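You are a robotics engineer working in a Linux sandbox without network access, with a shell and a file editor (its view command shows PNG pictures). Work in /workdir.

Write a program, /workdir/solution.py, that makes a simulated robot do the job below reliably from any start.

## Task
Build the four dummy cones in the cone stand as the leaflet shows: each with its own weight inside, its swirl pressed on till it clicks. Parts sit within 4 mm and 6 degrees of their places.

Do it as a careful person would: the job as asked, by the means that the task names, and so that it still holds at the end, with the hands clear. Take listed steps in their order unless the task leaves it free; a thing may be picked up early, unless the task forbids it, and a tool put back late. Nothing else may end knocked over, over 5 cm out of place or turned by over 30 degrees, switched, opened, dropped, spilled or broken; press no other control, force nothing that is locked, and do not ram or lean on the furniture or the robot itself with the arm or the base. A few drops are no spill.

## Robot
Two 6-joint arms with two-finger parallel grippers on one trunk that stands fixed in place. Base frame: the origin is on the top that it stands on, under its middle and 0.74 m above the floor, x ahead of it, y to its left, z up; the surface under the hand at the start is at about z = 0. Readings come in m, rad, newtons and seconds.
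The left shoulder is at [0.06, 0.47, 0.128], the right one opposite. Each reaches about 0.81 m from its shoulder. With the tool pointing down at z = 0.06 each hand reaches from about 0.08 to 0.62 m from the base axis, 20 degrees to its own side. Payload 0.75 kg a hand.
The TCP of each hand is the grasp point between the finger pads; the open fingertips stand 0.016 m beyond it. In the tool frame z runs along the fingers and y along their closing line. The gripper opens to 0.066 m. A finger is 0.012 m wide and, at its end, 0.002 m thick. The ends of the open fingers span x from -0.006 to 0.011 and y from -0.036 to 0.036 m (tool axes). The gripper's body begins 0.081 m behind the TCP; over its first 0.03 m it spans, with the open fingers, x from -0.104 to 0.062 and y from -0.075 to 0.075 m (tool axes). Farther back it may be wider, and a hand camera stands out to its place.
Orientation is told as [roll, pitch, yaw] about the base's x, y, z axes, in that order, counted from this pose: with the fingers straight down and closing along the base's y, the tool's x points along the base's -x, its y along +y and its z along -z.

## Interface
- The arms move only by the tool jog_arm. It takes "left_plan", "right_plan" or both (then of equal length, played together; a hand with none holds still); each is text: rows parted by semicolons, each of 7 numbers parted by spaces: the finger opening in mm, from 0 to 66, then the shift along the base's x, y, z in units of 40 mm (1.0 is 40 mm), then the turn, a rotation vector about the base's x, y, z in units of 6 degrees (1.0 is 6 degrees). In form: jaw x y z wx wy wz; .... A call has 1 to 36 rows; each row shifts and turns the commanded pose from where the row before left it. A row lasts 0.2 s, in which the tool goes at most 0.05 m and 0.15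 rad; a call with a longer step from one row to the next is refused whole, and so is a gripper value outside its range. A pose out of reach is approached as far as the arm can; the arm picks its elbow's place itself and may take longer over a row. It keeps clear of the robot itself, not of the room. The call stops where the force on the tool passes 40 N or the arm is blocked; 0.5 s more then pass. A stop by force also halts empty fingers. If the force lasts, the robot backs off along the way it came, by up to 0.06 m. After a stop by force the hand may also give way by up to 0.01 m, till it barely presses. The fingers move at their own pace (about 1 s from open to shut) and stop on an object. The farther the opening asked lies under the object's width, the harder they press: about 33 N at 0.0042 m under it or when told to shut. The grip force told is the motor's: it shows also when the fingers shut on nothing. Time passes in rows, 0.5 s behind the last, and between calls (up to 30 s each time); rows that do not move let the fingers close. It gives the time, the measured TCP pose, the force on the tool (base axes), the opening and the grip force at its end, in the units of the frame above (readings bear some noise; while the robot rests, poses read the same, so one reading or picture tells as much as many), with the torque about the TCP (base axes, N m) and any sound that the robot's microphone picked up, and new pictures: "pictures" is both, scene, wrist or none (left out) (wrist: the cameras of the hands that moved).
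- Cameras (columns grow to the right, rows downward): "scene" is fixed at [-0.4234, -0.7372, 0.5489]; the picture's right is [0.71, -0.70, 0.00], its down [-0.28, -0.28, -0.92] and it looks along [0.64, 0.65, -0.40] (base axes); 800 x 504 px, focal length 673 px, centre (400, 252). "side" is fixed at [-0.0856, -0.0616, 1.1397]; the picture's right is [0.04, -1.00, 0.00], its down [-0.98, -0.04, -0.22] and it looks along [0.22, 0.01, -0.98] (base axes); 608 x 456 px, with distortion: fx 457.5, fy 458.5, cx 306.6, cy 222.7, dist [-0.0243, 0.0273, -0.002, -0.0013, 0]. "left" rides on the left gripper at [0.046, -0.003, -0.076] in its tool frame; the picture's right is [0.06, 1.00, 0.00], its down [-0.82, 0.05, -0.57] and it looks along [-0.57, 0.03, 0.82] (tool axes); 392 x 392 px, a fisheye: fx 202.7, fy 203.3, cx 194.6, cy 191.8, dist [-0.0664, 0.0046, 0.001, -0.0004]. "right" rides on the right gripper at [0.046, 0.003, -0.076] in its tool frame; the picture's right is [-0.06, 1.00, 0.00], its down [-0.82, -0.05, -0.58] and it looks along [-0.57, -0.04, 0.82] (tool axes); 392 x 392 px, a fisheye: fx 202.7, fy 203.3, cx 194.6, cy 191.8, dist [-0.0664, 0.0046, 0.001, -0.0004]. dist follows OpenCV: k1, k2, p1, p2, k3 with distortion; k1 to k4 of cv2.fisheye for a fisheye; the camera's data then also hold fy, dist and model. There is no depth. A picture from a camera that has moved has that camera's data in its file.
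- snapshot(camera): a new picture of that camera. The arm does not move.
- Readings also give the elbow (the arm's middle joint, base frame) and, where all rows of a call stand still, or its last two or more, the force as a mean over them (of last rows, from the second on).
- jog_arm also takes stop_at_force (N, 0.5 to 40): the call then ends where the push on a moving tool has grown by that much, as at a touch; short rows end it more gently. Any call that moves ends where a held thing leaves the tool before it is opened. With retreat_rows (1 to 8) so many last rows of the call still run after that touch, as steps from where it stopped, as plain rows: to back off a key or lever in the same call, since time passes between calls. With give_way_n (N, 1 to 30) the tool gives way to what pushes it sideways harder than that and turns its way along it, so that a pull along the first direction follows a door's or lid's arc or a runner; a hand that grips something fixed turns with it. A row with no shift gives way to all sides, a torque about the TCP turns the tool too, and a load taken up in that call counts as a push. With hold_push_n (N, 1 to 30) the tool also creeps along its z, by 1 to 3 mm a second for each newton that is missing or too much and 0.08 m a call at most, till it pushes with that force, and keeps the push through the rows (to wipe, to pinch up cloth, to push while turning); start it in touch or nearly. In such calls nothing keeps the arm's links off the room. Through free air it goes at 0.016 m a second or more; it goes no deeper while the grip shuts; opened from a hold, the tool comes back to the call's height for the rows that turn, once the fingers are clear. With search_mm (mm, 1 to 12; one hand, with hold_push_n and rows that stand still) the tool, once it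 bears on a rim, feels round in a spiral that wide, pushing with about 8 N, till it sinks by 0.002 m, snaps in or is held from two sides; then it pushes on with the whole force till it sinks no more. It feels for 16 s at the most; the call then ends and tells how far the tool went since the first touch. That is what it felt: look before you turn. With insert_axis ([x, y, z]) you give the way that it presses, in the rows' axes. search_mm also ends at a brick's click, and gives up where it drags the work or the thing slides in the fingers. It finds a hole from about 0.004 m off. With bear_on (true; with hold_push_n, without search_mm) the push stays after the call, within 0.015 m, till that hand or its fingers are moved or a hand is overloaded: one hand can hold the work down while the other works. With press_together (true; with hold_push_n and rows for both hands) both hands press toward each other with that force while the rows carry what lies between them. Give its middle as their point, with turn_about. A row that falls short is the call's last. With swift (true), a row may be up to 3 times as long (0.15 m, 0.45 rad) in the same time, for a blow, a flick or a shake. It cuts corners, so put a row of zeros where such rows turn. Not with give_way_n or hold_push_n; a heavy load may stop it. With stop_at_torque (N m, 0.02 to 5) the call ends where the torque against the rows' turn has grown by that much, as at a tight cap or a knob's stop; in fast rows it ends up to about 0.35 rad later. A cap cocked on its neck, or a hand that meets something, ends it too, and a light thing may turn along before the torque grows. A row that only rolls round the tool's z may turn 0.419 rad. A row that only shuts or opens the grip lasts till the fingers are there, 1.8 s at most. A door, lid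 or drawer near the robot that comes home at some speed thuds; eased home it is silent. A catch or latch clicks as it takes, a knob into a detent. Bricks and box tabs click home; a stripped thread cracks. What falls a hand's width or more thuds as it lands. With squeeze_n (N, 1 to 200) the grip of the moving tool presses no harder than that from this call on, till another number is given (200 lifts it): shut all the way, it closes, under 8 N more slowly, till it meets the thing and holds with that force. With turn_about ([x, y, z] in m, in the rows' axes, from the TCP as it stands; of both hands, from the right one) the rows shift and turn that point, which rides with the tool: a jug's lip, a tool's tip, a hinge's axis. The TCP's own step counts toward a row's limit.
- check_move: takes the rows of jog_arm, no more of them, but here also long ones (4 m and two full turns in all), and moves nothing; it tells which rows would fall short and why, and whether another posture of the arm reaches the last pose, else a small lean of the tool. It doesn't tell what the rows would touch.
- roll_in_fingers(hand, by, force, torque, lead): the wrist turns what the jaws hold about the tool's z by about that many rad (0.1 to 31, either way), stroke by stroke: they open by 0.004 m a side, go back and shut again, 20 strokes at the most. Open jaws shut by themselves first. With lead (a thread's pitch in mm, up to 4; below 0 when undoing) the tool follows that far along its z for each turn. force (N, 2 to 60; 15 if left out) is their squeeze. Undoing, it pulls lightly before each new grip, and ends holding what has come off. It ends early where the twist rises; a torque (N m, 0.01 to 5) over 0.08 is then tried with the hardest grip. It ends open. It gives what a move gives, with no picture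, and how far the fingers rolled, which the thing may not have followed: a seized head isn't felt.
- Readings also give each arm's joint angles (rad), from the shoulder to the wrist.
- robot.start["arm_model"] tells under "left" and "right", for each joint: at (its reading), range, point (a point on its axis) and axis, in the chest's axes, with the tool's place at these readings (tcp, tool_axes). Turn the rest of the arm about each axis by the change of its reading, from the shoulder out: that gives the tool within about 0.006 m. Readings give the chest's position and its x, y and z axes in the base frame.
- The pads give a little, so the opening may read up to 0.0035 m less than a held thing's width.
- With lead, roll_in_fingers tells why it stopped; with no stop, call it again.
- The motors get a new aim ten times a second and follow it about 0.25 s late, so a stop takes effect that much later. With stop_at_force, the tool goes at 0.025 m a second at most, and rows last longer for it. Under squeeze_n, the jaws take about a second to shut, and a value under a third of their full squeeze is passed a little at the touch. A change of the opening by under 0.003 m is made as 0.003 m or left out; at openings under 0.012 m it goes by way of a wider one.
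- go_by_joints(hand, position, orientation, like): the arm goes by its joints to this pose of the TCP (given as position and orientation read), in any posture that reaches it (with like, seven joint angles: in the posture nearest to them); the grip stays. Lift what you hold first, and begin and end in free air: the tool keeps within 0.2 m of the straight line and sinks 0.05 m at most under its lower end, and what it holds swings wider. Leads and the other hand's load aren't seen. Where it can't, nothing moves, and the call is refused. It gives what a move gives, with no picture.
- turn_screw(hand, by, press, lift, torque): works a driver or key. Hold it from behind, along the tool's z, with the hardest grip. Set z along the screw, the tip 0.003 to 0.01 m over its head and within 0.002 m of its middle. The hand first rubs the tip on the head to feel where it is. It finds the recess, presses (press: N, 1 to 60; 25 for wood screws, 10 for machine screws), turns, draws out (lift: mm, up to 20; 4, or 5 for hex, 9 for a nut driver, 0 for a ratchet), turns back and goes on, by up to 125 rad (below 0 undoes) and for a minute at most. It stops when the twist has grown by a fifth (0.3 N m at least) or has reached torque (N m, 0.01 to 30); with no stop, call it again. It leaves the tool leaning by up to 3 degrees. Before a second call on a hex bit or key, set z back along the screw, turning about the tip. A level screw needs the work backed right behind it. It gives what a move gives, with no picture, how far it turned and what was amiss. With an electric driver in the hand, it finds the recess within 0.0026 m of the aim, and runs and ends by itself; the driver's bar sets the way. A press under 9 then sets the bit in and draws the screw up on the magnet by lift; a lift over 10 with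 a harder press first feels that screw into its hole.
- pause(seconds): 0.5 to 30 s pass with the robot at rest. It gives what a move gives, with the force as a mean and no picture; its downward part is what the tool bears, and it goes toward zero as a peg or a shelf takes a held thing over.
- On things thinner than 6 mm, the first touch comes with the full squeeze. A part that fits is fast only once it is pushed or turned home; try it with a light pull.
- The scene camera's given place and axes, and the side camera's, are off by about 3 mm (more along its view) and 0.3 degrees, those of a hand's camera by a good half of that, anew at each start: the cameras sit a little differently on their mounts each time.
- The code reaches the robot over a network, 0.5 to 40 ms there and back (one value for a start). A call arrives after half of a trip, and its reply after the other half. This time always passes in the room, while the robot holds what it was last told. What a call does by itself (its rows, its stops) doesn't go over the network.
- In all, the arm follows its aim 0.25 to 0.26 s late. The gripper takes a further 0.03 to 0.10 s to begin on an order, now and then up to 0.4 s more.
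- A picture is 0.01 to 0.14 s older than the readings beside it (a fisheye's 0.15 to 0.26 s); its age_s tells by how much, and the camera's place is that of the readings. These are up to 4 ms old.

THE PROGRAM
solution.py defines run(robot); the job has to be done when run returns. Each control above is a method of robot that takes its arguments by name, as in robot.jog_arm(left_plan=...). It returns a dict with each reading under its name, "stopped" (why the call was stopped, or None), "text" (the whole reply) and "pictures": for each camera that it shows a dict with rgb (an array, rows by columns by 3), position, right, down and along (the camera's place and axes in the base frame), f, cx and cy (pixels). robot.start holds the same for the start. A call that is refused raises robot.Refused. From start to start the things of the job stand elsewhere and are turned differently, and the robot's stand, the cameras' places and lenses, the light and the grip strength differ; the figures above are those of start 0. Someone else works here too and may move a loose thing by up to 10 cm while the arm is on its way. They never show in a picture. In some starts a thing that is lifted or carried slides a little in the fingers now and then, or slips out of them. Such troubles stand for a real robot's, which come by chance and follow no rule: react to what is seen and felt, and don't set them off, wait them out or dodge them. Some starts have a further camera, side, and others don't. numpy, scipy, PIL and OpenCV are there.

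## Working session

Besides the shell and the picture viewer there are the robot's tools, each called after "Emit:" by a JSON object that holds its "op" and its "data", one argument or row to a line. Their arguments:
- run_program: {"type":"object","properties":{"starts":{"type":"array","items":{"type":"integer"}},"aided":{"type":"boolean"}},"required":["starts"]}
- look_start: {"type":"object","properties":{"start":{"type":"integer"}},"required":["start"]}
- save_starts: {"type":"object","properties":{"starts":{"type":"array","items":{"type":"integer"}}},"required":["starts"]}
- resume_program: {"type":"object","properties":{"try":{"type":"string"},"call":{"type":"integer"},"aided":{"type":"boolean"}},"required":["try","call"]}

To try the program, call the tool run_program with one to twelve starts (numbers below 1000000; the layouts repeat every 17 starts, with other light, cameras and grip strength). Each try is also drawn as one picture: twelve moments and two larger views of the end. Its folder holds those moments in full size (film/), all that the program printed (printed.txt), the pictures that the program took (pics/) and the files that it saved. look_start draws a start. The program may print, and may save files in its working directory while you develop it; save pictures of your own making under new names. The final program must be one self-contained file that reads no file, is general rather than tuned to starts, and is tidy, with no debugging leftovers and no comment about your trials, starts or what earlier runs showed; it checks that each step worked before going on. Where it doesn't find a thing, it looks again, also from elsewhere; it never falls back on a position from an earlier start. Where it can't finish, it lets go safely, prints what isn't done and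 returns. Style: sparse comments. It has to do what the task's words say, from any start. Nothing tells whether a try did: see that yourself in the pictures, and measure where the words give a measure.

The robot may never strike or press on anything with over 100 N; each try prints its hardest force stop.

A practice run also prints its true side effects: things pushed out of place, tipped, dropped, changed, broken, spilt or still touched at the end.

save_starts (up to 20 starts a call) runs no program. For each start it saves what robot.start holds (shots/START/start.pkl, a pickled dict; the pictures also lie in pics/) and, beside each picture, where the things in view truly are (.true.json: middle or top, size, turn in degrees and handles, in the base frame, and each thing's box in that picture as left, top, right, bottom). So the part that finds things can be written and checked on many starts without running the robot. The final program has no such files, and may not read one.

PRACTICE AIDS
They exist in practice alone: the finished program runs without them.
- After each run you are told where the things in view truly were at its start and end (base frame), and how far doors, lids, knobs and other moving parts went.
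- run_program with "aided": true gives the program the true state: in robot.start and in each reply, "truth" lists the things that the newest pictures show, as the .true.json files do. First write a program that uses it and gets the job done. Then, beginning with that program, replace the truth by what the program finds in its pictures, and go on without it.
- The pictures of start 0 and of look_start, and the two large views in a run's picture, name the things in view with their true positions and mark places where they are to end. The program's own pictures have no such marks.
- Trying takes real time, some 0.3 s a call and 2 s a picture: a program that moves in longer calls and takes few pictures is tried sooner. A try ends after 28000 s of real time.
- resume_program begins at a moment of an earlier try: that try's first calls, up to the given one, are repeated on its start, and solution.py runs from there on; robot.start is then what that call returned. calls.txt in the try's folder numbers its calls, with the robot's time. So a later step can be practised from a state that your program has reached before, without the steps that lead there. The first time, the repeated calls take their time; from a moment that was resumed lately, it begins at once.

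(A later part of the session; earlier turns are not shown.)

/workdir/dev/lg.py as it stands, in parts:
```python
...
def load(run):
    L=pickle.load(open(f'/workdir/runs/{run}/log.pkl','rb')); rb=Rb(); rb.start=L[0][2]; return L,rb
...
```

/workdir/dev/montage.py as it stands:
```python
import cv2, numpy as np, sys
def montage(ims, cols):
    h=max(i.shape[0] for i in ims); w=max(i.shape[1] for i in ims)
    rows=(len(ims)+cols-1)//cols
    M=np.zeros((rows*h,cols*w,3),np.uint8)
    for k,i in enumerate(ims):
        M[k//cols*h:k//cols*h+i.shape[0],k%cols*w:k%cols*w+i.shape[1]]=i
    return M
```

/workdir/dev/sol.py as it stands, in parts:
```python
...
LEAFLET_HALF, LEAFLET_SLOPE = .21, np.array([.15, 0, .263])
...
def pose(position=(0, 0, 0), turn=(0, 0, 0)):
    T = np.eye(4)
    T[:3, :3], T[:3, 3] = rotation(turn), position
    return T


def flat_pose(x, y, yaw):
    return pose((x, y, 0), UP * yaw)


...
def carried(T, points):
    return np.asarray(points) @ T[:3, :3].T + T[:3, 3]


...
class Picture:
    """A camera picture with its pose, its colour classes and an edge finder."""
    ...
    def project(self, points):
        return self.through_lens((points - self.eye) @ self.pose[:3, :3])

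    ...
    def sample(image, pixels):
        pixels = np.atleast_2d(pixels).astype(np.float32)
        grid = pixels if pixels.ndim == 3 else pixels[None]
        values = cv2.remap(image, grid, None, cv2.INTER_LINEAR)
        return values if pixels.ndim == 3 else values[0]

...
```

Emit:
{"op": "run_program", "data": {
  "starts": [51,53,54,55,56,57,58,59,60,61,62,63],
  "aided": false
}}

```text
start 51: the program ran to its end; ended at 434 s after 223 calls; force stops 0; side effects: none; picture: runs/020_start51/film.png
truly, at the start (base frame, m): dummy cone middle [0.172, 0.286, 0.038], turned 152.0 degrees; ballast weight middle [0.105, -0.03, 0.044], turned -90.0 degrees; dummy cone middle [0.02, 0.132, 0.038], turned 28.0 degrees; ballast weight middle [0.105, 0.09, 0.044], turned -90.0 degrees; dummy cone middle [0.024, 0.253, 0.038], turned 25.0 degrees; ballast weight middle [0.105, -0.09, 0.044], turned -90.0 degrees; dummy cone middle [0.135, 0.188, 0.038], turned -63.0 degrees; ballast weight middle [0.105, 0.03, 0.044], turned -90.0 degrees; dummy swirl middle [0.124, -0.27, 0.035], turned 35.0 degrees; dummy swirl middle [0.092, -0.167, 0.035], turned -178.0 degrees; dummy swirl middle [0.345, -0.146, 0.035], turned -160.0 degrees; dummy swirl middle [0.262, -0.376, 0.035], turned -30.0 degrees
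truly, at the end (base frame, m): dummy cone middle [0.24, -0.12, 0.043], turned 137.0 degrees; ballast weight middle [0.24, 0.121, 0.049], turned -75.0 degrees; dummy cone middle [0.241, 0.121, 0.043], turned 44.0 degrees; ballast weight middle [0.24, 0.04, 0.049], turned -74.0 degrees; dummy cone middle [0.24, 0.04, 0.043], turned 61.0 degrees; ballast weight middle [0.24, -0.04, 0.049], turned -105.0 degrees; dummy cone middle [0.241, -0.04, 0.043], turned -60.0 degrees; ballast weight middle [0.239, -0.12, 0.049], turned -89.0 degrees; dummy swirl middle [0.241, 0.121, 0.108], turned 40.0 degrees; dummy swirl middle [0.24, 0.04, 0.108], turned 168.0 degrees; dummy swirl middle [0.241, -0.04, 0.108], turned -130.0 degrees; dummy swirl middle [0.24, -0.12, 0.108], turned 0.0 degrees
All four cones are built.

start 53: the program ran to its end; ended at 470 s after 243 calls; force stops 0; side effects: none; picture: runs/020_start53/film.png
truly, at the start (base frame, m): dummy cone middle [0.288, 0.166, 0.038], turned 6.0 degrees; ballast weight middle [0.255, -0.13, 0.044], turned -90.0 degrees; dummy cone middle [0.151, 0.043, 0.038], turned 106.0 degrees; ballast weight middle [0.255, -0.01, 0.044], turned -90.0 degrees; dummy cone middle [0.476, -0.042, 0.038], turned 166.0 degrees; ballast weight middle [0.255, -0.19, 0.044], turned -90.0 degrees; dummy cone middle [0.473, 0.165, 0.038], turned -26.0 degrees; ballast weight middle [0.255, -0.07, 0.044], turned -90.0 degrees; dummy swirl middle [0.346, -0.345, 0.035], turned -164.0 degrees; dummy swirl middle [0.097, -0.264, 0.035], turned 131.0 degrees; dummy swirl middle [0.481, -0.167, 0.035], turned -101.0 degrees; dummy swirl middle [0.203, -0.447, 0.035], turned 120.0 degrees; leaflet middle [0.645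, -0.129, 0.133], turned -91.0 degrees
truly, at the end (base frame, m): dummy cone middle [0.39, -0.22, 0.043], turned -38.0 degrees; ballast weight middle [0.39, 0.021, 0.049], turned -88.0 degrees; dummy cone middle [0.39, 0.021, 0.043], turned 122.0 degrees; ballast weight middle [0.391, -0.06, 0.049], turned -88.0 degrees; dummy cone middle [0.391, -0.06, 0.043], turned 169.0 degrees; ballast weight middle [0.389, -0.14, 0.049], turned -105.0 degrees; dummy cone middle [0.39, -0.141, 0.043], turned -103.0 degrees; ballast weight middle [0.389, -0.22, 0.049], turned -119.0 degrees; dummy swirl middle [0.39, 0.021, 0.108], turned -134.0 degrees; dummy swirl middle [0.391, -0.06, 0.108], turned 101.0 degrees; dummy swirl middle [0.39, -0.141, 0.108], turned -86.0 degrees; dummy swirl middle [0.39, -0.22, 0.108], turned 134.0 degrees
All four cones are built.

start 54: the program ran to its end; ended at 422 s after 222 calls; force stops 0; side effects: none; picture: runs/020_start54/film.png
truly, at the start (base frame, m): dummy cone middle [0.211, 0.209, 0.038], turned 19.0 degrees; ballast weight middle [0.255, -0.13, 0.044], turned -90.0 degrees; dummy cone middle [0.469, -0.083, 0.038], turned 156.0 degrees; ballast weight middle [0.255, -0.01, 0.044], turned -90.0 degrees; dummy cone middle [0.348, 0.107, 0.038], turned 143.0 degrees; ballast weight middle [0.255, -0.19, 0.044], turned -90.0 degrees; dummy cone middle [0.397, 0.204, 0.038], turned -169.0 degrees; ballast weight middle [0.255, -0.07, 0.044], turned -90.0 degrees; dummy swirl middle [0.374, -0.498, 0.035], turned 35.0 degrees; dummy swirl middle [0.305, -0.33, 0.035], turned 137.0 degrees; dummy swirl middle [0.257, -0.491, 0.035], turned 28.0 degrees; dummy swirl middle [0.517, -0.356, 0.035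], turned -90.0 degrees; leaflet middle [0.645, -0.017, 0.133], turned -94.0 degrees
truly, at the end (base frame, m): dummy cone middle [0.39, 0.02, 0.043], turned 19.0 degrees; ballast weight middle [0.39, 0.02, 0.049], turned -89.0 degrees; dummy cone middle [0.39, -0.059, 0.043], turned 156.0 degrees; ballast weight middle [0.39, -0.059, 0.049], turned -103.0 degrees; dummy cone middle [0.391, -0.14, 0.043], turned 120.0 degrees; ballast weight middle [0.39, -0.14, 0.049], turned -103.0 degrees; dummy cone middle [0.389, -0.22, 0.043], turned 129.0 degrees; ballast weight middle [0.389, -0.22, 0.049], turned -119.0 degrees; dummy swirl middle [0.39, 0.02, 0.108], turned 94.0 degrees; dummy swirl middle [0.39, -0.059, 0.108], turned 149.0 degrees; dummy swirl middle [0.39, -0.14, 0.108], turned 75.0 degrees; dummy swirl middle [0.389, -0.22, 0.108], turned -74.0 degrees
All four cones are built.

start 55: the program ran to its end; ended at 479 s after 240 calls; force stops 0; side effects: none; picture: runs/020_start55/film.png
truly, at the start (base frame, m): dummy cone middle [0.342, 0.272, 0.038], turned -141.0 degrees; ballast weight middle [0.205, 0.02, 0.044], turned -90.0 degrees; dummy cone middle [0.25, 0.397, 0.038], turned 72.0 degrees; ballast weight middle [0.205, 0.14, 0.044], turned -90.0 degrees; dummy cone middle [0.337, 0.423, 0.038], turned 113.0 degrees; ballast weight middle [0.205, -0.04, 0.044], turned -90.0 degrees; dummy cone middle [0.123, 0.18, 0.038], turned -23.0 degrees; ballast weight middle [0.205, 0.08, 0.044], turned -90.0 degrees; dummy swirl middle [0.434, -0.152, 0.035], turned 179.0 degrees; dummy swirl middle [0.346, -0.239, 0.035], turned -133.0 degrees; dummy swirl middle [0.44, 0.112, 0.035], turned 75.0 degrees; dummy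 swirl middle [0.342, -0.363, 0.035], turned 31.0 degrees; leaflet middle [0.591, 0.071, 0.133], turned -88.0 degrees
truly, at the end (base frame, m): dummy cone middle [0.339, 0.009, 0.043], turned -174.0 degrees; ballast weight middle [0.34, 0.17, 0.049], turned -57.0 degrees; dummy cone middle [0.34, 0.17, 0.043], turned 58.0 degrees; ballast weight middle [0.341, 0.091, 0.049], turned -93.0 degrees; dummy cone middle [0.341, 0.091, 0.043], turned 72.0 degrees; ballast weight middle [0.34, 0.009, 0.049], turned -76.0 degrees; dummy cone middle [0.34, -0.069, 0.043], turned -12.0 degrees; ballast weight middle [0.34, -0.07, 0.049], turned -107.0 degrees; dummy swirl middle [0.34, 0.17, 0.108], turned -74.0 degrees; dummy swirl middle [0.341, 0.091, 0.108], turned -72.0 degrees; dummy swirl middle [0.339, 0.009, 0.108], turned 44.0 degrees; dummy swirl middle [0.34, -0.069, 0.108], turned 74.0 degrees
All four cones are built.

start 56: the program ran to its end; ended at 470 s after 233 calls; force stops 0; side effects: none; picture: runs/020_start56/film.png
truly, at the start (base frame, m): dummy cone middle [0.088, 0.073, 0.038], turned -46.0 degrees; ballast weight middle [0.205, -0.03, 0.044], turned -90.0 degrees; dummy cone middle [0.165, 0.204, 0.038], turned -77.0 degrees; ballast weight middle [0.205, 0.09, 0.044], turned -90.0 degrees; dummy cone middle [0.421, 0.297, 0.038], turned -147.0 degrees; ballast weight middle [0.205, -0.09, 0.044], turned -90.0 degrees; dummy cone middle [0.014, 0.208, 0.038], turned 134.0 degrees; ballast weight middle [0.205, 0.03, 0.044], turned -90.0 degrees; dummy swirl middle [0.417, -0.12, 0.035], turned 4.0 degrees; dummy swirl middle [0.303, -0.261, 0.035], turned -148.0 degrees; dummy swirl middle [0.195, -0.272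, 0.035], turned -173.0 degrees; dummy swirl middle [0.079, -0.115, 0.035], turned 100.0 degrees; leaflet middle [0.582, 0.028, 0.133], turned -92.0 degrees
truly, at the end (base frame, m): dummy cone middle [0.341, -0.04, 0.043], turned -61.0 degrees; ballast weight middle [0.34, 0.12, 0.049], turned -60.0 degrees; dummy cone middle [0.34, 0.12, 0.043], turned -48.0 degrees; ballast weight middle [0.34, 0.041, 0.049], turned -75.0 degrees; dummy cone middle [0.341, 0.041, 0.043], turned -178.0 degrees; ballast weight middle [0.34, -0.04, 0.049], turned -106.0 degrees; dummy cone middle [0.34, -0.12, 0.043], turned -179.0 degrees; ballast weight middle [0.34, -0.12, 0.049], turned -118.0 degrees; dummy swirl middle [0.34, 0.12, 0.108], turned -42.0 degrees; dummy swirl middle [0.34, 0.041, 0.108], turned -133.0 degrees; dummy swirl middle [0.341, -0.04, 0.108], turned -174.0 degrees; dummy swirl middle [0.34, -0.12, 0.108], turned 72.0 degrees
All four cones are built.

start 57: the program ran to its end; ended at 397 s after 207 calls; force stops 0; side effects: none; picture: runs/020_start57/film.png
truly, at the start (base frame, m): dummy cone middle [0.371, 0.211, 0.038], turned 102.0 degrees; ballast weight middle [0.155, -0.03, 0.044], turned -90.0 degrees; dummy cone middle [0.202, 0.404, 0.038], turned -49.0 degrees; ballast weight middle [0.155, 0.09, 0.044], turned -90.0 degrees; dummy cone middle [0.034, 0.11, 0.038], turned 133.0 degrees; ballast weight middle [0.155, -0.09, 0.044], turned -90.0 degrees; dummy cone middle [0.196, 0.279, 0.038], turned 93.0 degrees; ballast weight middle [0.155, 0.03, 0.044], turned -90.0 degrees; dummy swirl middle [0.257, -0.382, 0.035], turned 109.0 degrees; dummy swirl middle [0.118, -0.189, 0.035], turned -140.0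 degrees; dummy swirl middle [0.343, -0.308, 0.035], turned -158.0 degrees; dummy swirl middle [0.464, -0.19, 0.035], turned -83.0 degrees; leaflet middle [0.562, 0.074, 0.133], turned -91.0 degrees
truly, at the end (base frame, m): dummy cone middle [0.289, -0.12, 0.043], turned 71.0 degrees; ballast weight middle [0.29, 0.121, 0.049], turned -75.0 degrees; dummy cone middle [0.291, 0.04, 0.043], turned -78.0 degrees; ballast weight middle [0.29, 0.04, 0.049], turned -75.0 degrees; dummy cone middle [0.289, -0.04, 0.043], turned 163.0 degrees; ballast weight middle [0.289, -0.041, 0.049], turned -105.0 degrees; dummy cone middle [0.29, 0.121, 0.043], turned 92.0 degrees; ballast weight middle [0.289, -0.12, 0.049], turned -105.0 degrees; dummy swirl middle [0.29, 0.121, 0.108], turned -161.0 degrees; dummy swirl middle [0.291, 0.04, 0.108], turned -155.0 degrees; dummy swirl middle [0.289, -0.04, 0.108], turned -127.0 degrees; dummy swirl middle [0.289, -0.12, 0.108], turned -98.0 degrees
All four cones are built.

start 58: the program ran to its end; ended at 494 s after 240 calls; force stops 0; side effects: none; picture: runs/020_start58/film.png
truly, at the start (base frame, m): dummy cone middle [0.133, 0.024, 0.038], turned -149.0 degrees; ballast weight middle [0.255, -0.03, 0.044], turned -90.0 degrees; dummy cone middle [0.564, 0.222, 0.038], turned 30.0 degrees; ballast weight middle [0.255, 0.09, 0.044], turned -90.0 degrees; dummy cone middle [0.221, 0.403, 0.038], turned -33.0 degrees; ballast weight middle [0.255, -0.09, 0.044], turned -90.0 degrees; dummy cone middle [0.365, 0.274, 0.038], turned -9.0 degrees; ballast weight middle [0.255, 0.03, 0.044], turned -90.0 degrees; dummy swirl middle [0.465, -0.399, 0.035], turned 162.0 degrees; dummy swirl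 middle [0.38, -0.391, 0.035], turned -107.0 degrees; dummy swirl middle [0.069, -0.155, 0.035], turned -69.0 degrees; dummy swirl middle [0.239, -0.41, 0.035], turned 125.0 degrees; leaflet middle [0.573, -0.049, 0.133], turned -93.0 degrees
truly, at the end (base frame, m): dummy cone middle [0.39, -0.04, 0.043], turned 179.0 degrees; ballast weight middle [0.389, 0.121, 0.049], turned -61.0 degrees; dummy cone middle [0.391, -0.12, 0.043], turned 14.0 degrees; ballast weight middle [0.391, 0.041, 0.049], turned -75.0 degrees; dummy cone middle [0.389, 0.12, 0.043], turned -64.0 degrees; ballast weight middle [0.389, -0.04, 0.049], turned -89.0 degrees; dummy cone middle [0.39, 0.041, 0.043], turned -36.0 degrees; ballast weight middle [0.391, -0.12, 0.049], turned -121.0 degrees; dummy swirl middle [0.389, 0.12, 0.108], turned -170.0 degrees; dummy swirl middle [0.39, 0.041, 0.108], turned -77.0 degrees; dummy swirl middle [0.39, -0.04, 0.108], turned -114.0 degrees; dummy swirl middle [0.391, -0.12, 0.108], turned 155.0 degrees
All four cones are built.

start 59: the program ran to its end; ended at 454 s after 226 calls; force stops 0; side effects: none; picture: runs/020_start59/film.png
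truly, at the start (base frame, m): dummy cone middle [0.115, 0.324, 0.038], turned 164.0 degrees; ballast weight middle [0.255, 0.02, 0.044], turned -90.0 degrees; dummy cone middle [0.198, 0.301, 0.038], turned -84.0 degrees; ballast weight middle [0.255, 0.14, 0.044], turned -90.0 degrees; dummy cone middle [0.142, 0.154, 0.038], turned -6.0 degrees; ballast weight middle [0.255, -0.04, 0.044], turned -90.0 degrees; dummy cone middle [0.287, 0.315, 0.038], turned 123.0 degrees; ballast weight middle [0.255, 0.08, 0.044], turned -90.0 degrees; dummy swirl middle [0.517, -0.223, 0.035], turned 158.0 degrees; dummy swirl middle [0.128, -0.179, 0.035], turned 108.0 degrees; dummy swirl middle [0.464, 0.105, 0.035], turned 180.0 degrees; dummy swirl middle [0.353, -0.192, 0.035], turned -87.0 degrees; leaflet middle [0.623, 0.138, 0.133], turned -85.0 degrees
truly, at the end (base frame, m): dummy cone middle [0.389, 0.17, 0.043], turned -180.0 degrees; ballast weight middle [0.389, 0.17, 0.049], turned -75.0 degrees; dummy cone middle [0.39, -0.07, 0.043], turned -86.0 degrees; ballast weight middle [0.389, 0.09, 0.049], turned -76.0 degrees; dummy cone middle [0.39, 0.009, 0.043], turned 10.0 degrees; ballast weight middle [0.39, 0.009, 0.049], turned -74.0 degrees; dummy cone middle [0.39, 0.09, 0.043], turned 109.0 degrees; ballast weight middle [0.391, -0.071, 0.049], turned -123.0 degrees; dummy swirl middle [0.389, 0.17, 0.108], turned -127.0 degrees; dummy swirl middle [0.39, 0.09, 0.108], turned 153.0 degrees; dummy swirl middle [0.39, 0.009, 0.108], turned -91.0 degrees; dummy swirl middle [0.39, -0.07, 0.108], turned -89.0 degrees
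All four cones are built.

start 60: the program ran to its end; ended at 542 s after 259 calls; force stops 0; side effects: none; picture: runs/020_start60/film.png
truly, at the start (base frame, m): dummy cone middle [0.487, 0.226, 0.038], turned 21.0 degrees; ballast weight middle [0.255, -0.08, 0.044], turned -90.0 degrees; dummy cone middle [0.286, 0.416, 0.038], turned -11.0 degrees; ballast weight middle [0.255, 0.04, 0.044], turned -90.0 degrees; dummy cone middle [0.413, 0.383, 0.038], turned -2.0 degrees; ballast weight middle [0.255, -0.14, 0.044], turned -90.0 degrees; dummy cone middle [0.242, 0.18, 0.038], turned 141.0 degrees; ballast weight middle [0.255, -0.02, 0.044], turned -90.0 degrees; dummy swirl middle [0.079, -0.182, 0.035], turned -115.0 degrees; dummy swirl middle [0.255, -0.35, 0.035], turned 123.0 degrees; dummy swirl middle [0.477, -0.104, 0.035], turned -62.0 degrees; dummy swirl middle [0.387, -0.303, 0.035], turned 2.0 degrees; leaflet middle [0.645, -0.069, 0.133], turned -89.0 degrees
truly, at the end (base frame, m): dummy cone middle [0.39, -0.009, 0.043], turned -42.0 degrees; ballast weight middle [0.39, 0.069, 0.049], turned -60.0 degrees; dummy cone middle [0.391, -0.089, 0.043], turned -101.0 degrees; ballast weight middle [0.39, -0.01, 0.049], turned -105.0 degrees; dummy cone middle [0.39, 0.069, 0.043], turned -31.0 degrees; ballast weight middle [0.39, -0.09, 0.049], turned -104.0 degrees; dummy cone middle [0.391, -0.17, 0.043], turned 101.0 degrees; ballast weight middle [0.391, -0.17, 0.049], turned -101.0 degrees; dummy swirl middle [0.39, 0.069, 0.108], turned -71.0 degrees; dummy swirl middle [0.39, -0.009, 0.108], turned 153.0 degrees; dummy swirl middle [0.391, -0.089, 0.108], turned -47.0 degrees; dummy swirl middle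 [0.391, -0.17, 0.108], turned 19.0 degrees
All four cones are built.

start 61: the program ran to its end; ended at 486 s after 236 calls; force stops 0; side effects: none; picture: runs/020_start61/film.png
truly, at the start (base frame, m): dummy cone middle [0.302, 0.202, 0.038], turned 20.0 degrees; ballast weight middle [0.255, -0.03, 0.044], turned -90.0 degrees; dummy cone middle [0.487, 0.088, 0.038], turned -91.0 degrees; ballast weight middle [0.255, 0.09, 0.044], turned -90.0 degrees; dummy cone middle [0.536, 0.365, 0.038], turned 129.0 degrees; ballast weight middle [0.255, -0.09, 0.044], turned -90.0 degrees; dummy cone middle [0.38, 0.288, 0.038], turned 105.0 degrees; ballast weight middle [0.255, 0.03, 0.044], turned -90.0 degrees; dummy swirl middle [0.101, -0.055, 0.035], turned 45.0 degrees; dummy swirl middle [0.353, -0.405, 0.035], turned -73.0 degrees; dummy swirl middle [0.568, -0.377, 0.035], turned -163.0 degrees; dummy swirl middle [0.274, -0.256, 0.035], turned -166.0 degrees; leaflet middle [0.649, 0.07, 0.133], turned -92.0 degrees
truly, at the end (base frame, m): dummy cone middle [0.39, 0.12, 0.043], turned 21.0 degrees; ballast weight middle [0.39, 0.12, 0.049], turned -60.0 degrees; dummy cone middle [0.39, -0.119, 0.043], turned -109.0 degrees; ballast weight middle [0.39, 0.041, 0.049], turned -89.0 degrees; dummy cone middle [0.39, 0.041, 0.043], turned 85.0 degrees; ballast weight middle [0.389, -0.04, 0.049], turned -90.0 degrees; dummy cone middle [0.389, -0.04, 0.043], turned 44.0 degrees; ballast weight middle [0.389, -0.119, 0.049], turned -120.0 degrees; dummy swirl middle [0.39, 0.12, 0.108], turned 76.0 degrees; dummy swirl middle [0.39, 0.041, 0.108], turned 2.0 degrees; dummy swirl middle [0.389, -0.04, 0.108], turned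 -118.0 degrees; dummy swirl middle [0.39, -0.119, 0.108], turned -178.0 degrees
All four cones are built.

start 62: the program ran to its end; ended at 435 s after 203 calls; force stops 0; side effects: none; picture: runs/020_start62/film.png
truly, at the start (base frame, m): dummy cone middle [0.155, 0.152, 0.038], turned 34.0 degrees; ballast weight middle [0.105, -0.03, 0.044], turned -90.0 degrees; dummy cone middle [-0.019, 0.106, 0.038], turned -112.0 degrees; ballast weight middle [0.105, 0.09, 0.044], turned -90.0 degrees; dummy cone middle [0.374, 0.254, 0.038], turned 29.0 degrees; ballast weight middle [0.105, -0.09, 0.044], turned -90.0 degrees; dummy cone middle [0.323, 0.001, 0.038], turned -37.0 degrees; ballast weight middle [0.105, 0.03, 0.044], turned -90.0 degrees; dummy swirl middle [0.044, -0.181, 0.035], turned -31.0 degrees; dummy swirl middle [0.174, -0.345, 0.035], turned -133.0 degrees; dummy swirl middle [0.299, -0.248, 0.035], turned 138.0 degrees; dummy swirl middle [0.135, -0.161, 0.035], turned 4.0 degrees; leaflet middle [0.498, -0.082, 0.133], turned -86.0 degrees
truly, at the end (base frame, m): dummy cone middle [0.24, -0.041, 0.043], turned 33.0 degrees; ballast weight middle [0.239, 0.12, 0.049], turned -62.0 degrees; dummy cone middle [0.239, 0.12, 0.043], turned -129.0 degrees; ballast weight middle [0.239, 0.04, 0.049], turned -52.0 degrees; dummy cone middle [0.239, 0.04, 0.043], turned 1.0 degrees; ballast weight middle [0.239, -0.041, 0.049], turned -105.0 degrees; dummy cone middle [0.24, -0.121, 0.043], turned -55.0 degrees; ballast weight middle [0.239, -0.121, 0.049], turned -117.0 degrees; dummy swirl middle [0.239, 0.12, 0.108], turned -75.0 degrees; dummy swirl middle [0.239, 0.04, 0.108], turned -97.0 degrees;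 dummy swirl middle [0.24, -0.041, 0.108], turned 153.0 degrees; dummy swirl middle [0.24, -0.121, 0.108], turned 64.0 degrees
All four cones are built.

start 63: the program ran to its end; ended at 442 s after 217 calls; force stops 0; side effects: none; picture: runs/020_start63/film.png
truly, at the start (base frame, m): dummy cone middle [0.069, 0.307, 0.038], turned -163.0 degrees; ballast weight middle [0.105, 0.02, 0.044], turned -90.0 degrees; dummy cone middle [0.232, 0.319, 0.038], turned -83.0 degrees; ballast weight middle [0.105, 0.14, 0.044], turned -90.0 degrees; dummy cone middle [0.37, 0.26, 0.038], turned -144.0 degrees; ballast weight middle [0.105, -0.04, 0.044], turned -90.0 degrees; dummy cone middle [0.348, 0.367, 0.038], turned 166.0 degrees; ballast weight middle [0.105, 0.08, 0.044], turned -90.0 degrees; dummy swirl middle [0.273, -0.212, 0.035], turned -63.0 degrees; dummy swirl middle [0.267, -0.413, 0.035], turned 155.0 degrees; dummy swirl middle [0.006, -0.322, 0.035], turned -108.0 degrees; dummy swirl middle [0.095, -0.135, 0.035], turned 94.0 degrees; leaflet middle [0.506, -0.008, 0.133], turned -87.0 degrees
truly, at the end (base frame, m): dummy cone middle [0.24, 0.169, 0.043], turned -134.0 degrees; ballast weight middle [0.239, 0.169, 0.049], turned -60.0 degrees; dummy cone middle [0.239, 0.01, 0.043], turned -113.0 degrees; ballast weight middle [0.239, 0.091, 0.049], turned -76.0 degrees; dummy cone middle [0.24, -0.07, 0.043], turned 170.0 degrees; ballast weight middle [0.239, 0.01, 0.049], turned -76.0 degrees; dummy cone middle [0.24, 0.091, 0.043], turned 121.0 degrees; ballast weight middle [0.239, -0.07, 0.049], turned -121.0 degrees; dummy swirl middle [0.24, 0.169, 0.108], turned -78.0 degrees; dummy swirl middle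 [0.24, 0.091, 0.108], turned -145.0 degrees; dummy swirl middle [0.239, 0.01, 0.108], turned -138.0 degrees; dummy swirl middle [0.24, -0.07, 0.108], turned 76.0 degrees
All four cones are built.
```

View /workdir/runs/020_start60/film.png

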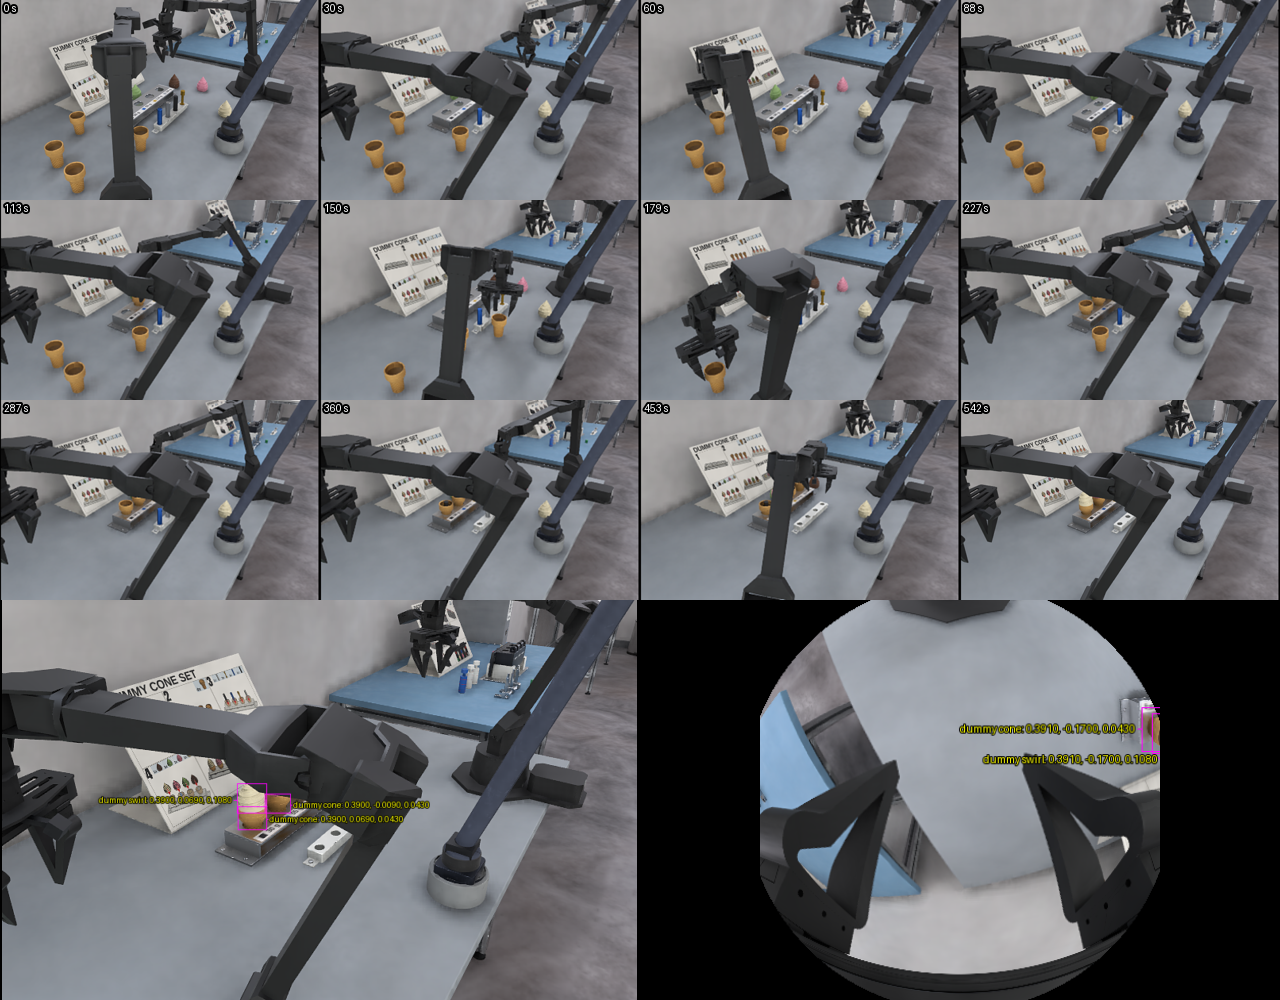

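```bash
cd /workdir && cp solution.py final_020.py && ls runs/020_start60 runs/020_start60/film runs/019_start45; cat dev/x3.py; cat dev/nt.sh dev/tr.py dev/rep.py
```

```text
runs/019_start45:
calls.txt
film
film.png
log.pkl
notes.txt
pics
printed.txt
sol.py
solution.py

runs/020_start60:
calls.txt
film
film.png
pics
printed.txt
solution.py

runs/020_start60/film:
00_0s.png
01_30s.png
02_60s.png
03_88s.png
04_113s.png
05_150s.png
06_179s.png
07_227s.png
08_287s.png
09_360s.png
10_453s.png
11_542s.png


def run(robot):
    rng = np.random.default_rng(int(abs(robot.start["pictures"]["scene"]["position"][0]) * 1e7))
    if NOSIDE(rng): del robot.start["pictures"]["side"]
    job = Job(robot); travel = job.travel; seen = set()
    victims = VICTIMS(rng); _note('NOTE victims', victims); n = [0, rng.integers(0, 4)]
    def dropping(arm, target):
        part = arm.held
        if part and part.name == 'cone' and id(part) not in seen: seen.add(id(part)); n[0] += 1
        if not part or part.name not in victims or (part.name == 'cone' and n[0] <= n[1]): return travel(arm, target)
        victims.remove(part.name)
        path = job.planner.route(arm, arm.within_reach(target))
        cut = rng.integers(1, min(len(path), 12) + 1); text = arm.plan_text
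        def opened(tw):
            d = text(tw); key = list(d)[0]; R = d[key].split(';')
            d[key] = ';'.join(r if i < cut - 1 else ' '.join(['%d' % min(66, arm.opening * 1e3 + 12)] + r.split()[1:]) for i, r in enumerate(R)); return d
        arm.plan_text = opened; arm.move(path[:cut + 1]); del arm.plan_text
        arm.set_jaw(0); _note('NOTE DROP', part.name, cut, len(path))
        raise Setback('dropped')
    job.travel = dropping
    job.build()
NOSIDE = lambda rng: rng.random() < .4
VICTIMS = lambda rng: list(WEIGHTS)
#!/bin/bash
awk -v a=$2 -v b=$3 '$1>=a && $1<=b' /workdir/runs/$1/notes.txt | grep -v "route\|leaflet\|track${4:+\|$4}" | sed 's/  */ /g' | cut -c1-150; echo
import sys; from lg import *
run,a,b,name=sys.argv[1],int(sys.argv[2]),int(sys.argv[3]),sys.argv[4]
L,rb=load(run); seen=set(tuple(x['centre']) for x in things(L,a))
for i in range(a,min(b,len(L))):
    n,k,r,d=L[i]
    if isinstance(r,str): print(i,r); continue
    s='left' if 'left_plan' in k else 'right' if 'right_plan' in k else None
    new=[x for x in r.get('truth') or [] if name in x['name'] and tuple(x['centre']) not in seen]
    seen|={tuple(x['centre']) for x in new}
    if s: print(i,s[0],len(rows(k[s+'_plan'])),r[s+'_position'],r[s+'_grip_width'],(r['stopped'] or '')[:100],r.get('heard') or '',[(x['centre'],x.get('tilt')) for x in new])
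import sys,glob,re,numpy as np
for d in sorted(glob.glob(f'/workdir/runs/{sys.argv[1]}_start*'),key=lambda s:int(s.split('start')[1])):
    N=open(d+'/notes.txt').read().split('\n'); print('==',d.split('/')[-1],'plans',sum('PLAN' in l for l in N),end=' ')
    num=lambda l:[float(x) for x in re.findall(r'-?\d+\.?\d*',l)]
    print('push',[int(num(l)[1]) for l in N if ' press ' in l and 'True' in l],'minshare hand',min([num(l)[1] for l in N if 'inhand' in l],default=0),'placed',min([num(l)[2] for l in N if ' placed ' in l],default=0))
    plan=''
    for l in N:
        s=re.sub(' +',' ',l).replace(' [None, None]','')[:130]
        if 'PLAN' in l: plan=s
        bad=any(k in l for k in ('SETBACK','RETRY','Error','NOTE')) and not any(k in l for k in (' dropped','victims'))
        if ' hold ' in l and l[0].isdigit():
            v=num(l)[1:7]; bad|=max(map(abs,v[:3]))>2.5 or abs(v[4])>45
        if ' placed ' in l and l[0].isdigit():
            v=num(l); bad|=v[2]<.7 or np.linalg.norm(np.array(v[3:6])*(1,1,.7))>2.5
        if bad:
            if plan: print('  ',plan); plan=''
            print('     ',s)
    import pickle
    L=pickle.load(open(d+'/log.pkl','rb')); seen=set()
    if 'side' not in L[0][2]['pictures']: print('      (no side camera)')
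    for i,(n,k,r,dt) in enumerate(L):
        if isinstance(r,str): print('     !',i,r[:150]); continue
        for l in r.get('text','').split('\n'):
            if re.search('leant|touch|slip|left the|body|out of reach|block|struck|knock',l) and l[:25] not in seen: seen.add(l[:25]); print('     !',i,l[:110])
```

```bash
cd /workdir/dev && cat lg.py replay.py ed.py; ls; ls ../runs/020_start60/pics | head -20; cat ../runs/020_start60/pics/$(ls ../runs/020_start60/pics | grep json | head -1)
```

```text
import sol,pickle,sys; from sol import *
np.set_printoptions(suppress=True,linewidth=250,precision=1)
class Rb: pass
def load(run):
    L=pickle.load(open(f'/workdir/runs/{run}/log.pkl','rb')); rb=Rb(); rb.start=L[0][2]; return L,rb
def rows(t): return np.array([[float(v) for v in r.split()] for r in t.split(';')])
def lags(run):
    L,rb=load(run); out=[]
    for side in 'left','right':
        a=Arm(rb,side); cmd=a.reading; q=np.delete(rb.start[side+'_joint angles'],2); prev=a.reading
        for i,(n,kw,r,dt) in enumerate(L):
            if n!='jog_arm' or side+'_plan' not in kw or isinstance(r,str): continue
            R=rows(kw[side+'_plan'])
            for w in R: cmd=nudged(cmd,np.r_[w[1:4]*.04,np.radians(w[4:]*6)])
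            a.read(r)
            if r['stopped']: cmd=a.reading
            J=a.jacobian(a.reading)
            out.append((side,i,len(R),np.linalg.solve(J,twist_between(prev,a.reading)),np.linalg.solve(J,twist_between(a.reading,cmd)),a.polar(a.reading),twist_between(a.reading,cmd))); prev=a.reading
    return out
if __name__=='__main__':
    for side,i,n,mv,lag,pol,tw in lags(sys.argv[1]): print(side[0],i,n,'r%.2f'%pol[1],'moved',' '.join('%7.1f'%v for v in mv*1e3),' | lag',' '.join('%6.1f'%v for v in lag*1e3))
from montage import montage
def overlay(W,p,label='',extra=()):
    im=np.ascontiguousarray(p.rgb[...,::-1].astype(np.uint8)); k=1.2
    im=cv2.resize(im,None,fx=k,fy=k,interpolation=cv2.INTER_CUBIC)
    def dots(pts,c):
        for u in p.project(pts):
            if np.isfinite(u).all() and abs(u).max()<2000: cv2.circle(im,tuple(int(x*16) for x in (u+.5)*k-.5),10,c,-1,cv2.LINE_AA,4)
    for n,e in W.fixtures.items():
        pts=carried(W.fixture(n),e[:,:3]); dots(pts[~W.hidden(p.eye,pts)],(0,255,0))
    for q in list(W.parts)+list(extra): dots(q.edges(p.eye)[0][:,:3],(0,0,255))
    if W.leaflet is not None:
        a=np.array([0,.21,0]); dots(carried(W.leaflet,np.vstack([line(-a,a,30),line(a,a+LEAFLET_SLOPE,20),line(-a,-a+LEAFLET_SLOPE,20)])[:,:3]),(255,0,255))
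    cv2.putText(im,label,(5,15),0,.5,(0,255,255),1)
    return im[:int(310*k)] if p.fisheye else im
def things(L,upto=None):
    T={}
    for n,k,r,d in L[:upto]:
        if not isinstance(r,str):
            for x in r.get('truth') or []: T[tuple(x['centre'])]=x
    return list(T.values())
def wrists(L):
    for i,(n,k,r,d) in enumerate(L):
        if n=='jog_arm' and not isinstance(r,str):
            for s in r.get('pictures') or {}: yield i,s,r
# replays a logged run through the program that made it and draws what it believed
import sys,pickle,importlib.util,os
from lg import overlay,montage,np,cv2
run=sys.argv[1]; want=set(eval(sys.argv[2])) if len(sys.argv)>2 else set()
src=f'/workdir/runs/{run}/sol.py'
if not os.path.exists(src) or os.environ.get('NEW'): src='/workdir/dev/sol.py'
spec=importlib.util.spec_from_file_location('old',src); S=importlib.util.module_from_spec(spec); spec.loader.exec_module(S)
L=pickle.load(open(f'/workdir/runs/{run}/log.pkl','rb'))
class End(BaseException): pass
class Rb:
    start=L[0][2]; i=0
    class Refused(Exception): pass
    def __getattr__(s,name):
        def call(**kw):
            s.i+=1
            if s.i>=len(L) or (want and s.i>max(want)): raise End
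            n,k,r,d=L[s.i]
            if n!=name: print('diverged at',s.i,n,name); raise End
            if isinstance(r,str): raise s.Refused(r)
            return r
        return call
rb=Rb(); ims=[]; pend=[]
ji=S.Job.__init__
def jinit(s,r):
    global J; J=s; ji(s,r)
S.Job.__init__=jinit
rb.start['pictures'].setdefault('side',None) if hasattr(S,'NOSIDE') else 0
init=S.Picture.__init__
def flush():
    for i,p in pend: ims.append(overlay(J.world,p,str(i)))
    pend.clear()
def hook(s,d):
    flush(); init(s,d)
    if rb.i in want: pend.append((rb.i,s))
S.Picture.__init__=hook
rd=S.Arm.read
def read(s,r): flush(); rd(s,r)
S.Arm.read=read
if os.environ.get('V'): S._note=lambda *a: print(rb.i,*a) if rb.i in want else None
try: S._run(rb)
except End: pass
except Exception as e: import traceback; print(traceback.format_exc()[-700:])
flush()
if ims: cv2.imwrite('/workdir/v/a.png',montage(ims,min(len(ims),int(os.environ.get('C',4)))))

if os.environ.get('X'): exec(open(os.environ['X']).read())

def sub(p,*pairs):
    p='/workdir/src/'+p; s=open(p).read()
    for a,b in pairs:
        assert s.count(a)==1,(p,a,s.count(a))
        s=s.replace(a,b)
    open(p,'w').write(s)
def cut(p,a,b,new):
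    p='/workdir/src/'+p; s=open(p).read(); i=s.index(a); j=s.index(b,i) if b else len(s)
    open(p,'w').write(s[:i]+new+s[j:])
D.pkl
D2.pkl
an.py
base0.py
build.sh
cal1.py
cal2.py
cam.py
col.py
dc.py
e1.py
e2.py
e3.py
ed.py
fake.py
fing.py
fr.py
harness.py
hc.py
lg.py
montage.py
nt.sh
p1.py
plot.py
rep.py
replay.py
show.py
sol.py
t1.py
t10.py
t11.py
t12.py
t13.py
t14.py
t15.py
t16.py
t17.py
t2.py
t3.py
t4.py
t5.py
t6.py
t7.py
t8.py
t9.py
tr.py
trk.py
x1.py
x2.py
x2k.py
x3.py
000_left.json
000_left.png
000_right.json
000_right.png
000_scene.json
000_scene.png
000_side.json
000_side.png
003_left.json
003_left.png
004_left.json
004_left.png
005_left.json
005_left.png
007_left.json
007_left.png
010_right.json
010_right.png
011_right.json
011_right.png
{"position": [0.2834, 0.1254, 0.3006], "right": [-0.0586, 0.9982, 0.011], "down": [0.8207, 0.042, 0.5698], "along": [0.5684, 0.0425, -0.8217], "f": 202.7, "cx": 194.6, "cy": 191.8, "fy": 203.3, "dist": [-0.0664, 0.0046, 0.001, -0.0004], "model": "fisheye", "age_s": 0.213}
```

```bash
cd /workdir/dev && cat > t18.py <<'E'
import glob,cv2,numpy as np
from montage import montage
ims=[]
for d in sorted(glob.glob('/workdir/runs/020_start*')):
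    im=cv2.imread(d+'/pics/004_left.png')
    if im is None: print(d); continue
    im=cv2.resize(im[20:170,110:370],None,fx=1.9,fy=1.9,interpolation=cv2.INTER_CUBIC); cv2.putText(im,d[-2:],(5,15),0,.5,(0,255,255),1); ims.append(im)
cv2.imwrite('/workdir/v/a.png',montage(ims,3))
E
python3 t18.py
```

```text
/workdir/runs/020_start57[ WARN:0@0.100] global loadsave.cpp:275 findDecoder imread_('/workdir/runs/020_start57/pics/004_left.png'): can't open/read file: check file path/integrity
```

View /workdir/v/a.png

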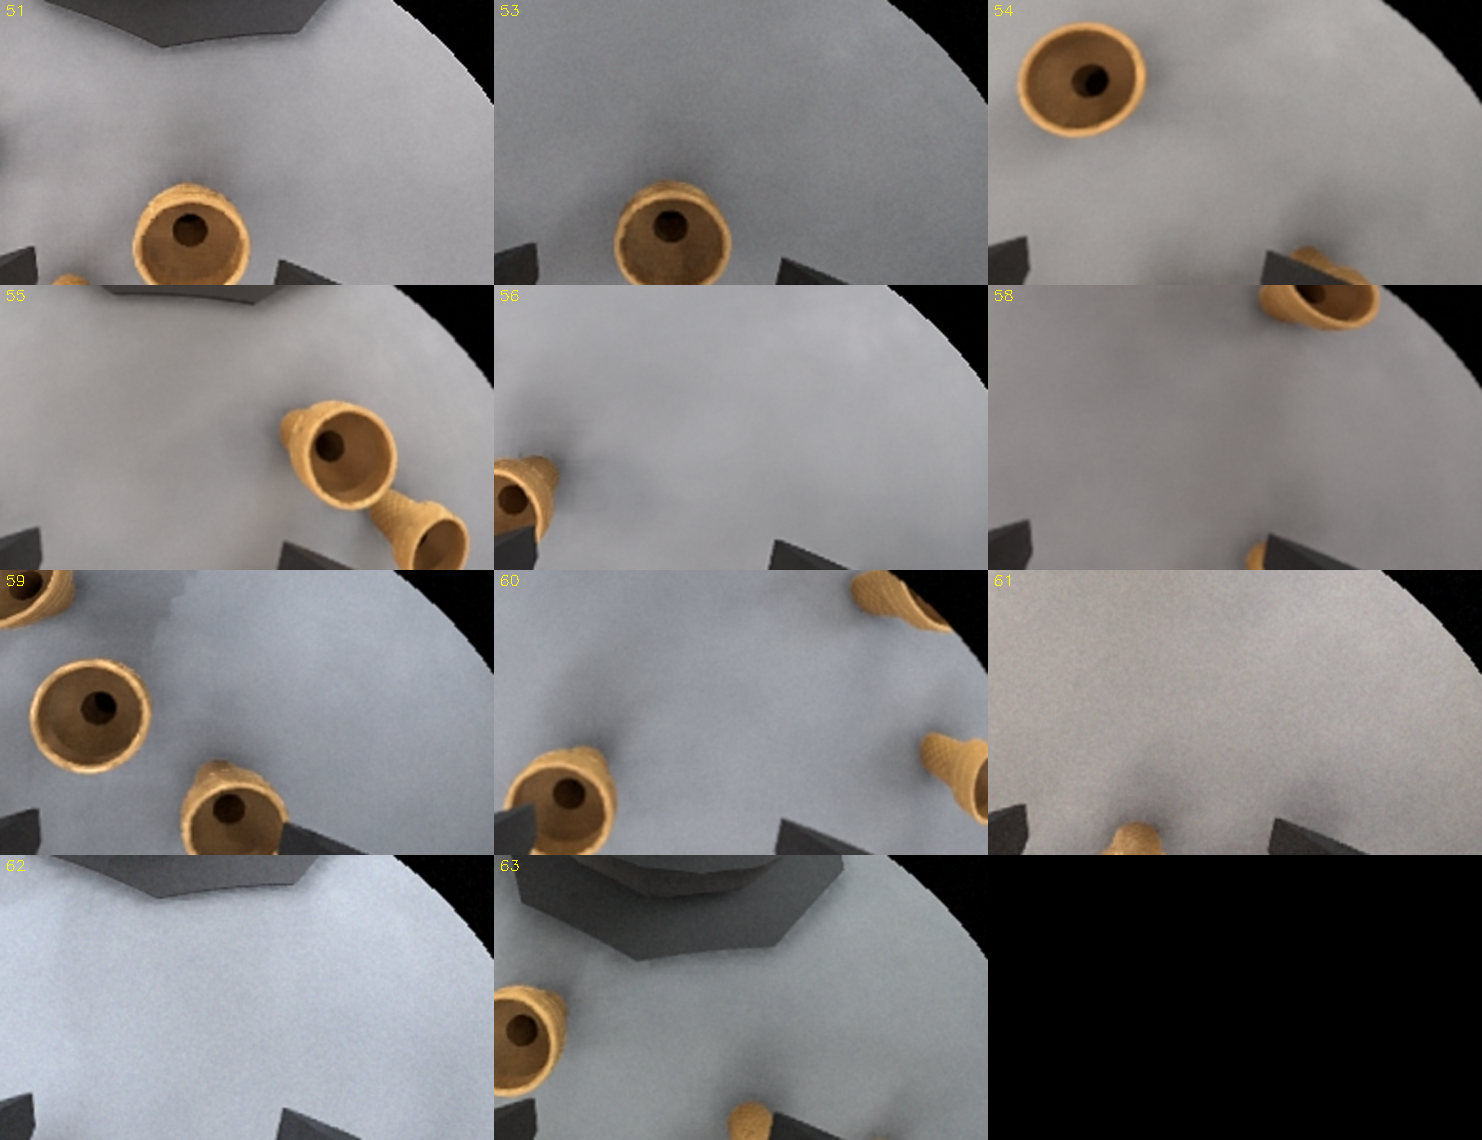

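```bash
cd /workdir/dev && cat > t18.py <<'E'
import glob,json,cv2,numpy as np
from lg import *
ims=[]
LF={53:(.645,-.129,-91),54:(.645,-.017,-94),55:(.591,.071,-88),56:(.582,.028,-92),57:(.562,.074,-91),58:(.573,-.049,-93),59:(.623,.138,-85),60:(.645,-.069,-89),61:(.649,.07,-92),62:(.498,-.082,-86),63:(.506,-.008,-87)}
for s,(x,y,t) in LF.items():
    T=flat_pose(x,y,np.radians(t+90))@pose((-.09,0,0))
    v,u=np.meshgrid(np.linspace(1.05,-.05,330),np.linspace(.23,-.23,480),indexing='ij')
    P=carried(T,v[...,None]*LEAFLET_SLOPE+u[...,None]*np.array([0,1,0]))
    best=None
    for j in sorted(glob.glob(f'/workdir/runs/020_start{s}/pics/*.json')):
        if not('left' in j[-12:] or 'right' in j[-12:] or 'scene' in j): continue
        d=json.load(open(j)); d['rgb']=np.zeros((392,392,3)) if 'scene' not in j else cv2.imread(j[:-4]+'png')
        p=Picture(d); px=p.project(P[::30,::30])
        ok=(p.sample(p.clear,px)>0)&((px[...,1]<200)|(not p.fisheye))
        a=np.diff(px,axis=0)[:,:-1]; b=np.diff(px,axis=1)[:-1]
        res=np.linalg.svd(np.stack([a,b],-1))[1][...,1]
        sc=(np.sqrt(res)*ok[:-1,:-1]).sum()
        if 'scene' in j and '000' not in j[-16:]: continue
        if best is None or sc>best[0]: best=sc,j,p
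    sc,j,p=best; im=p.sample(cv2.imread(j[:-4]+'png'),p.project(P)); cv2.putText(im,f'{s} {j[-15:]}',(5,15),0,.5,(0,0,255),1); ims.append(im)
cv2.imwrite('/workdir/v/a.png',montage(ims,3))
E
python3 t18.py
```

```text
(no output)
```

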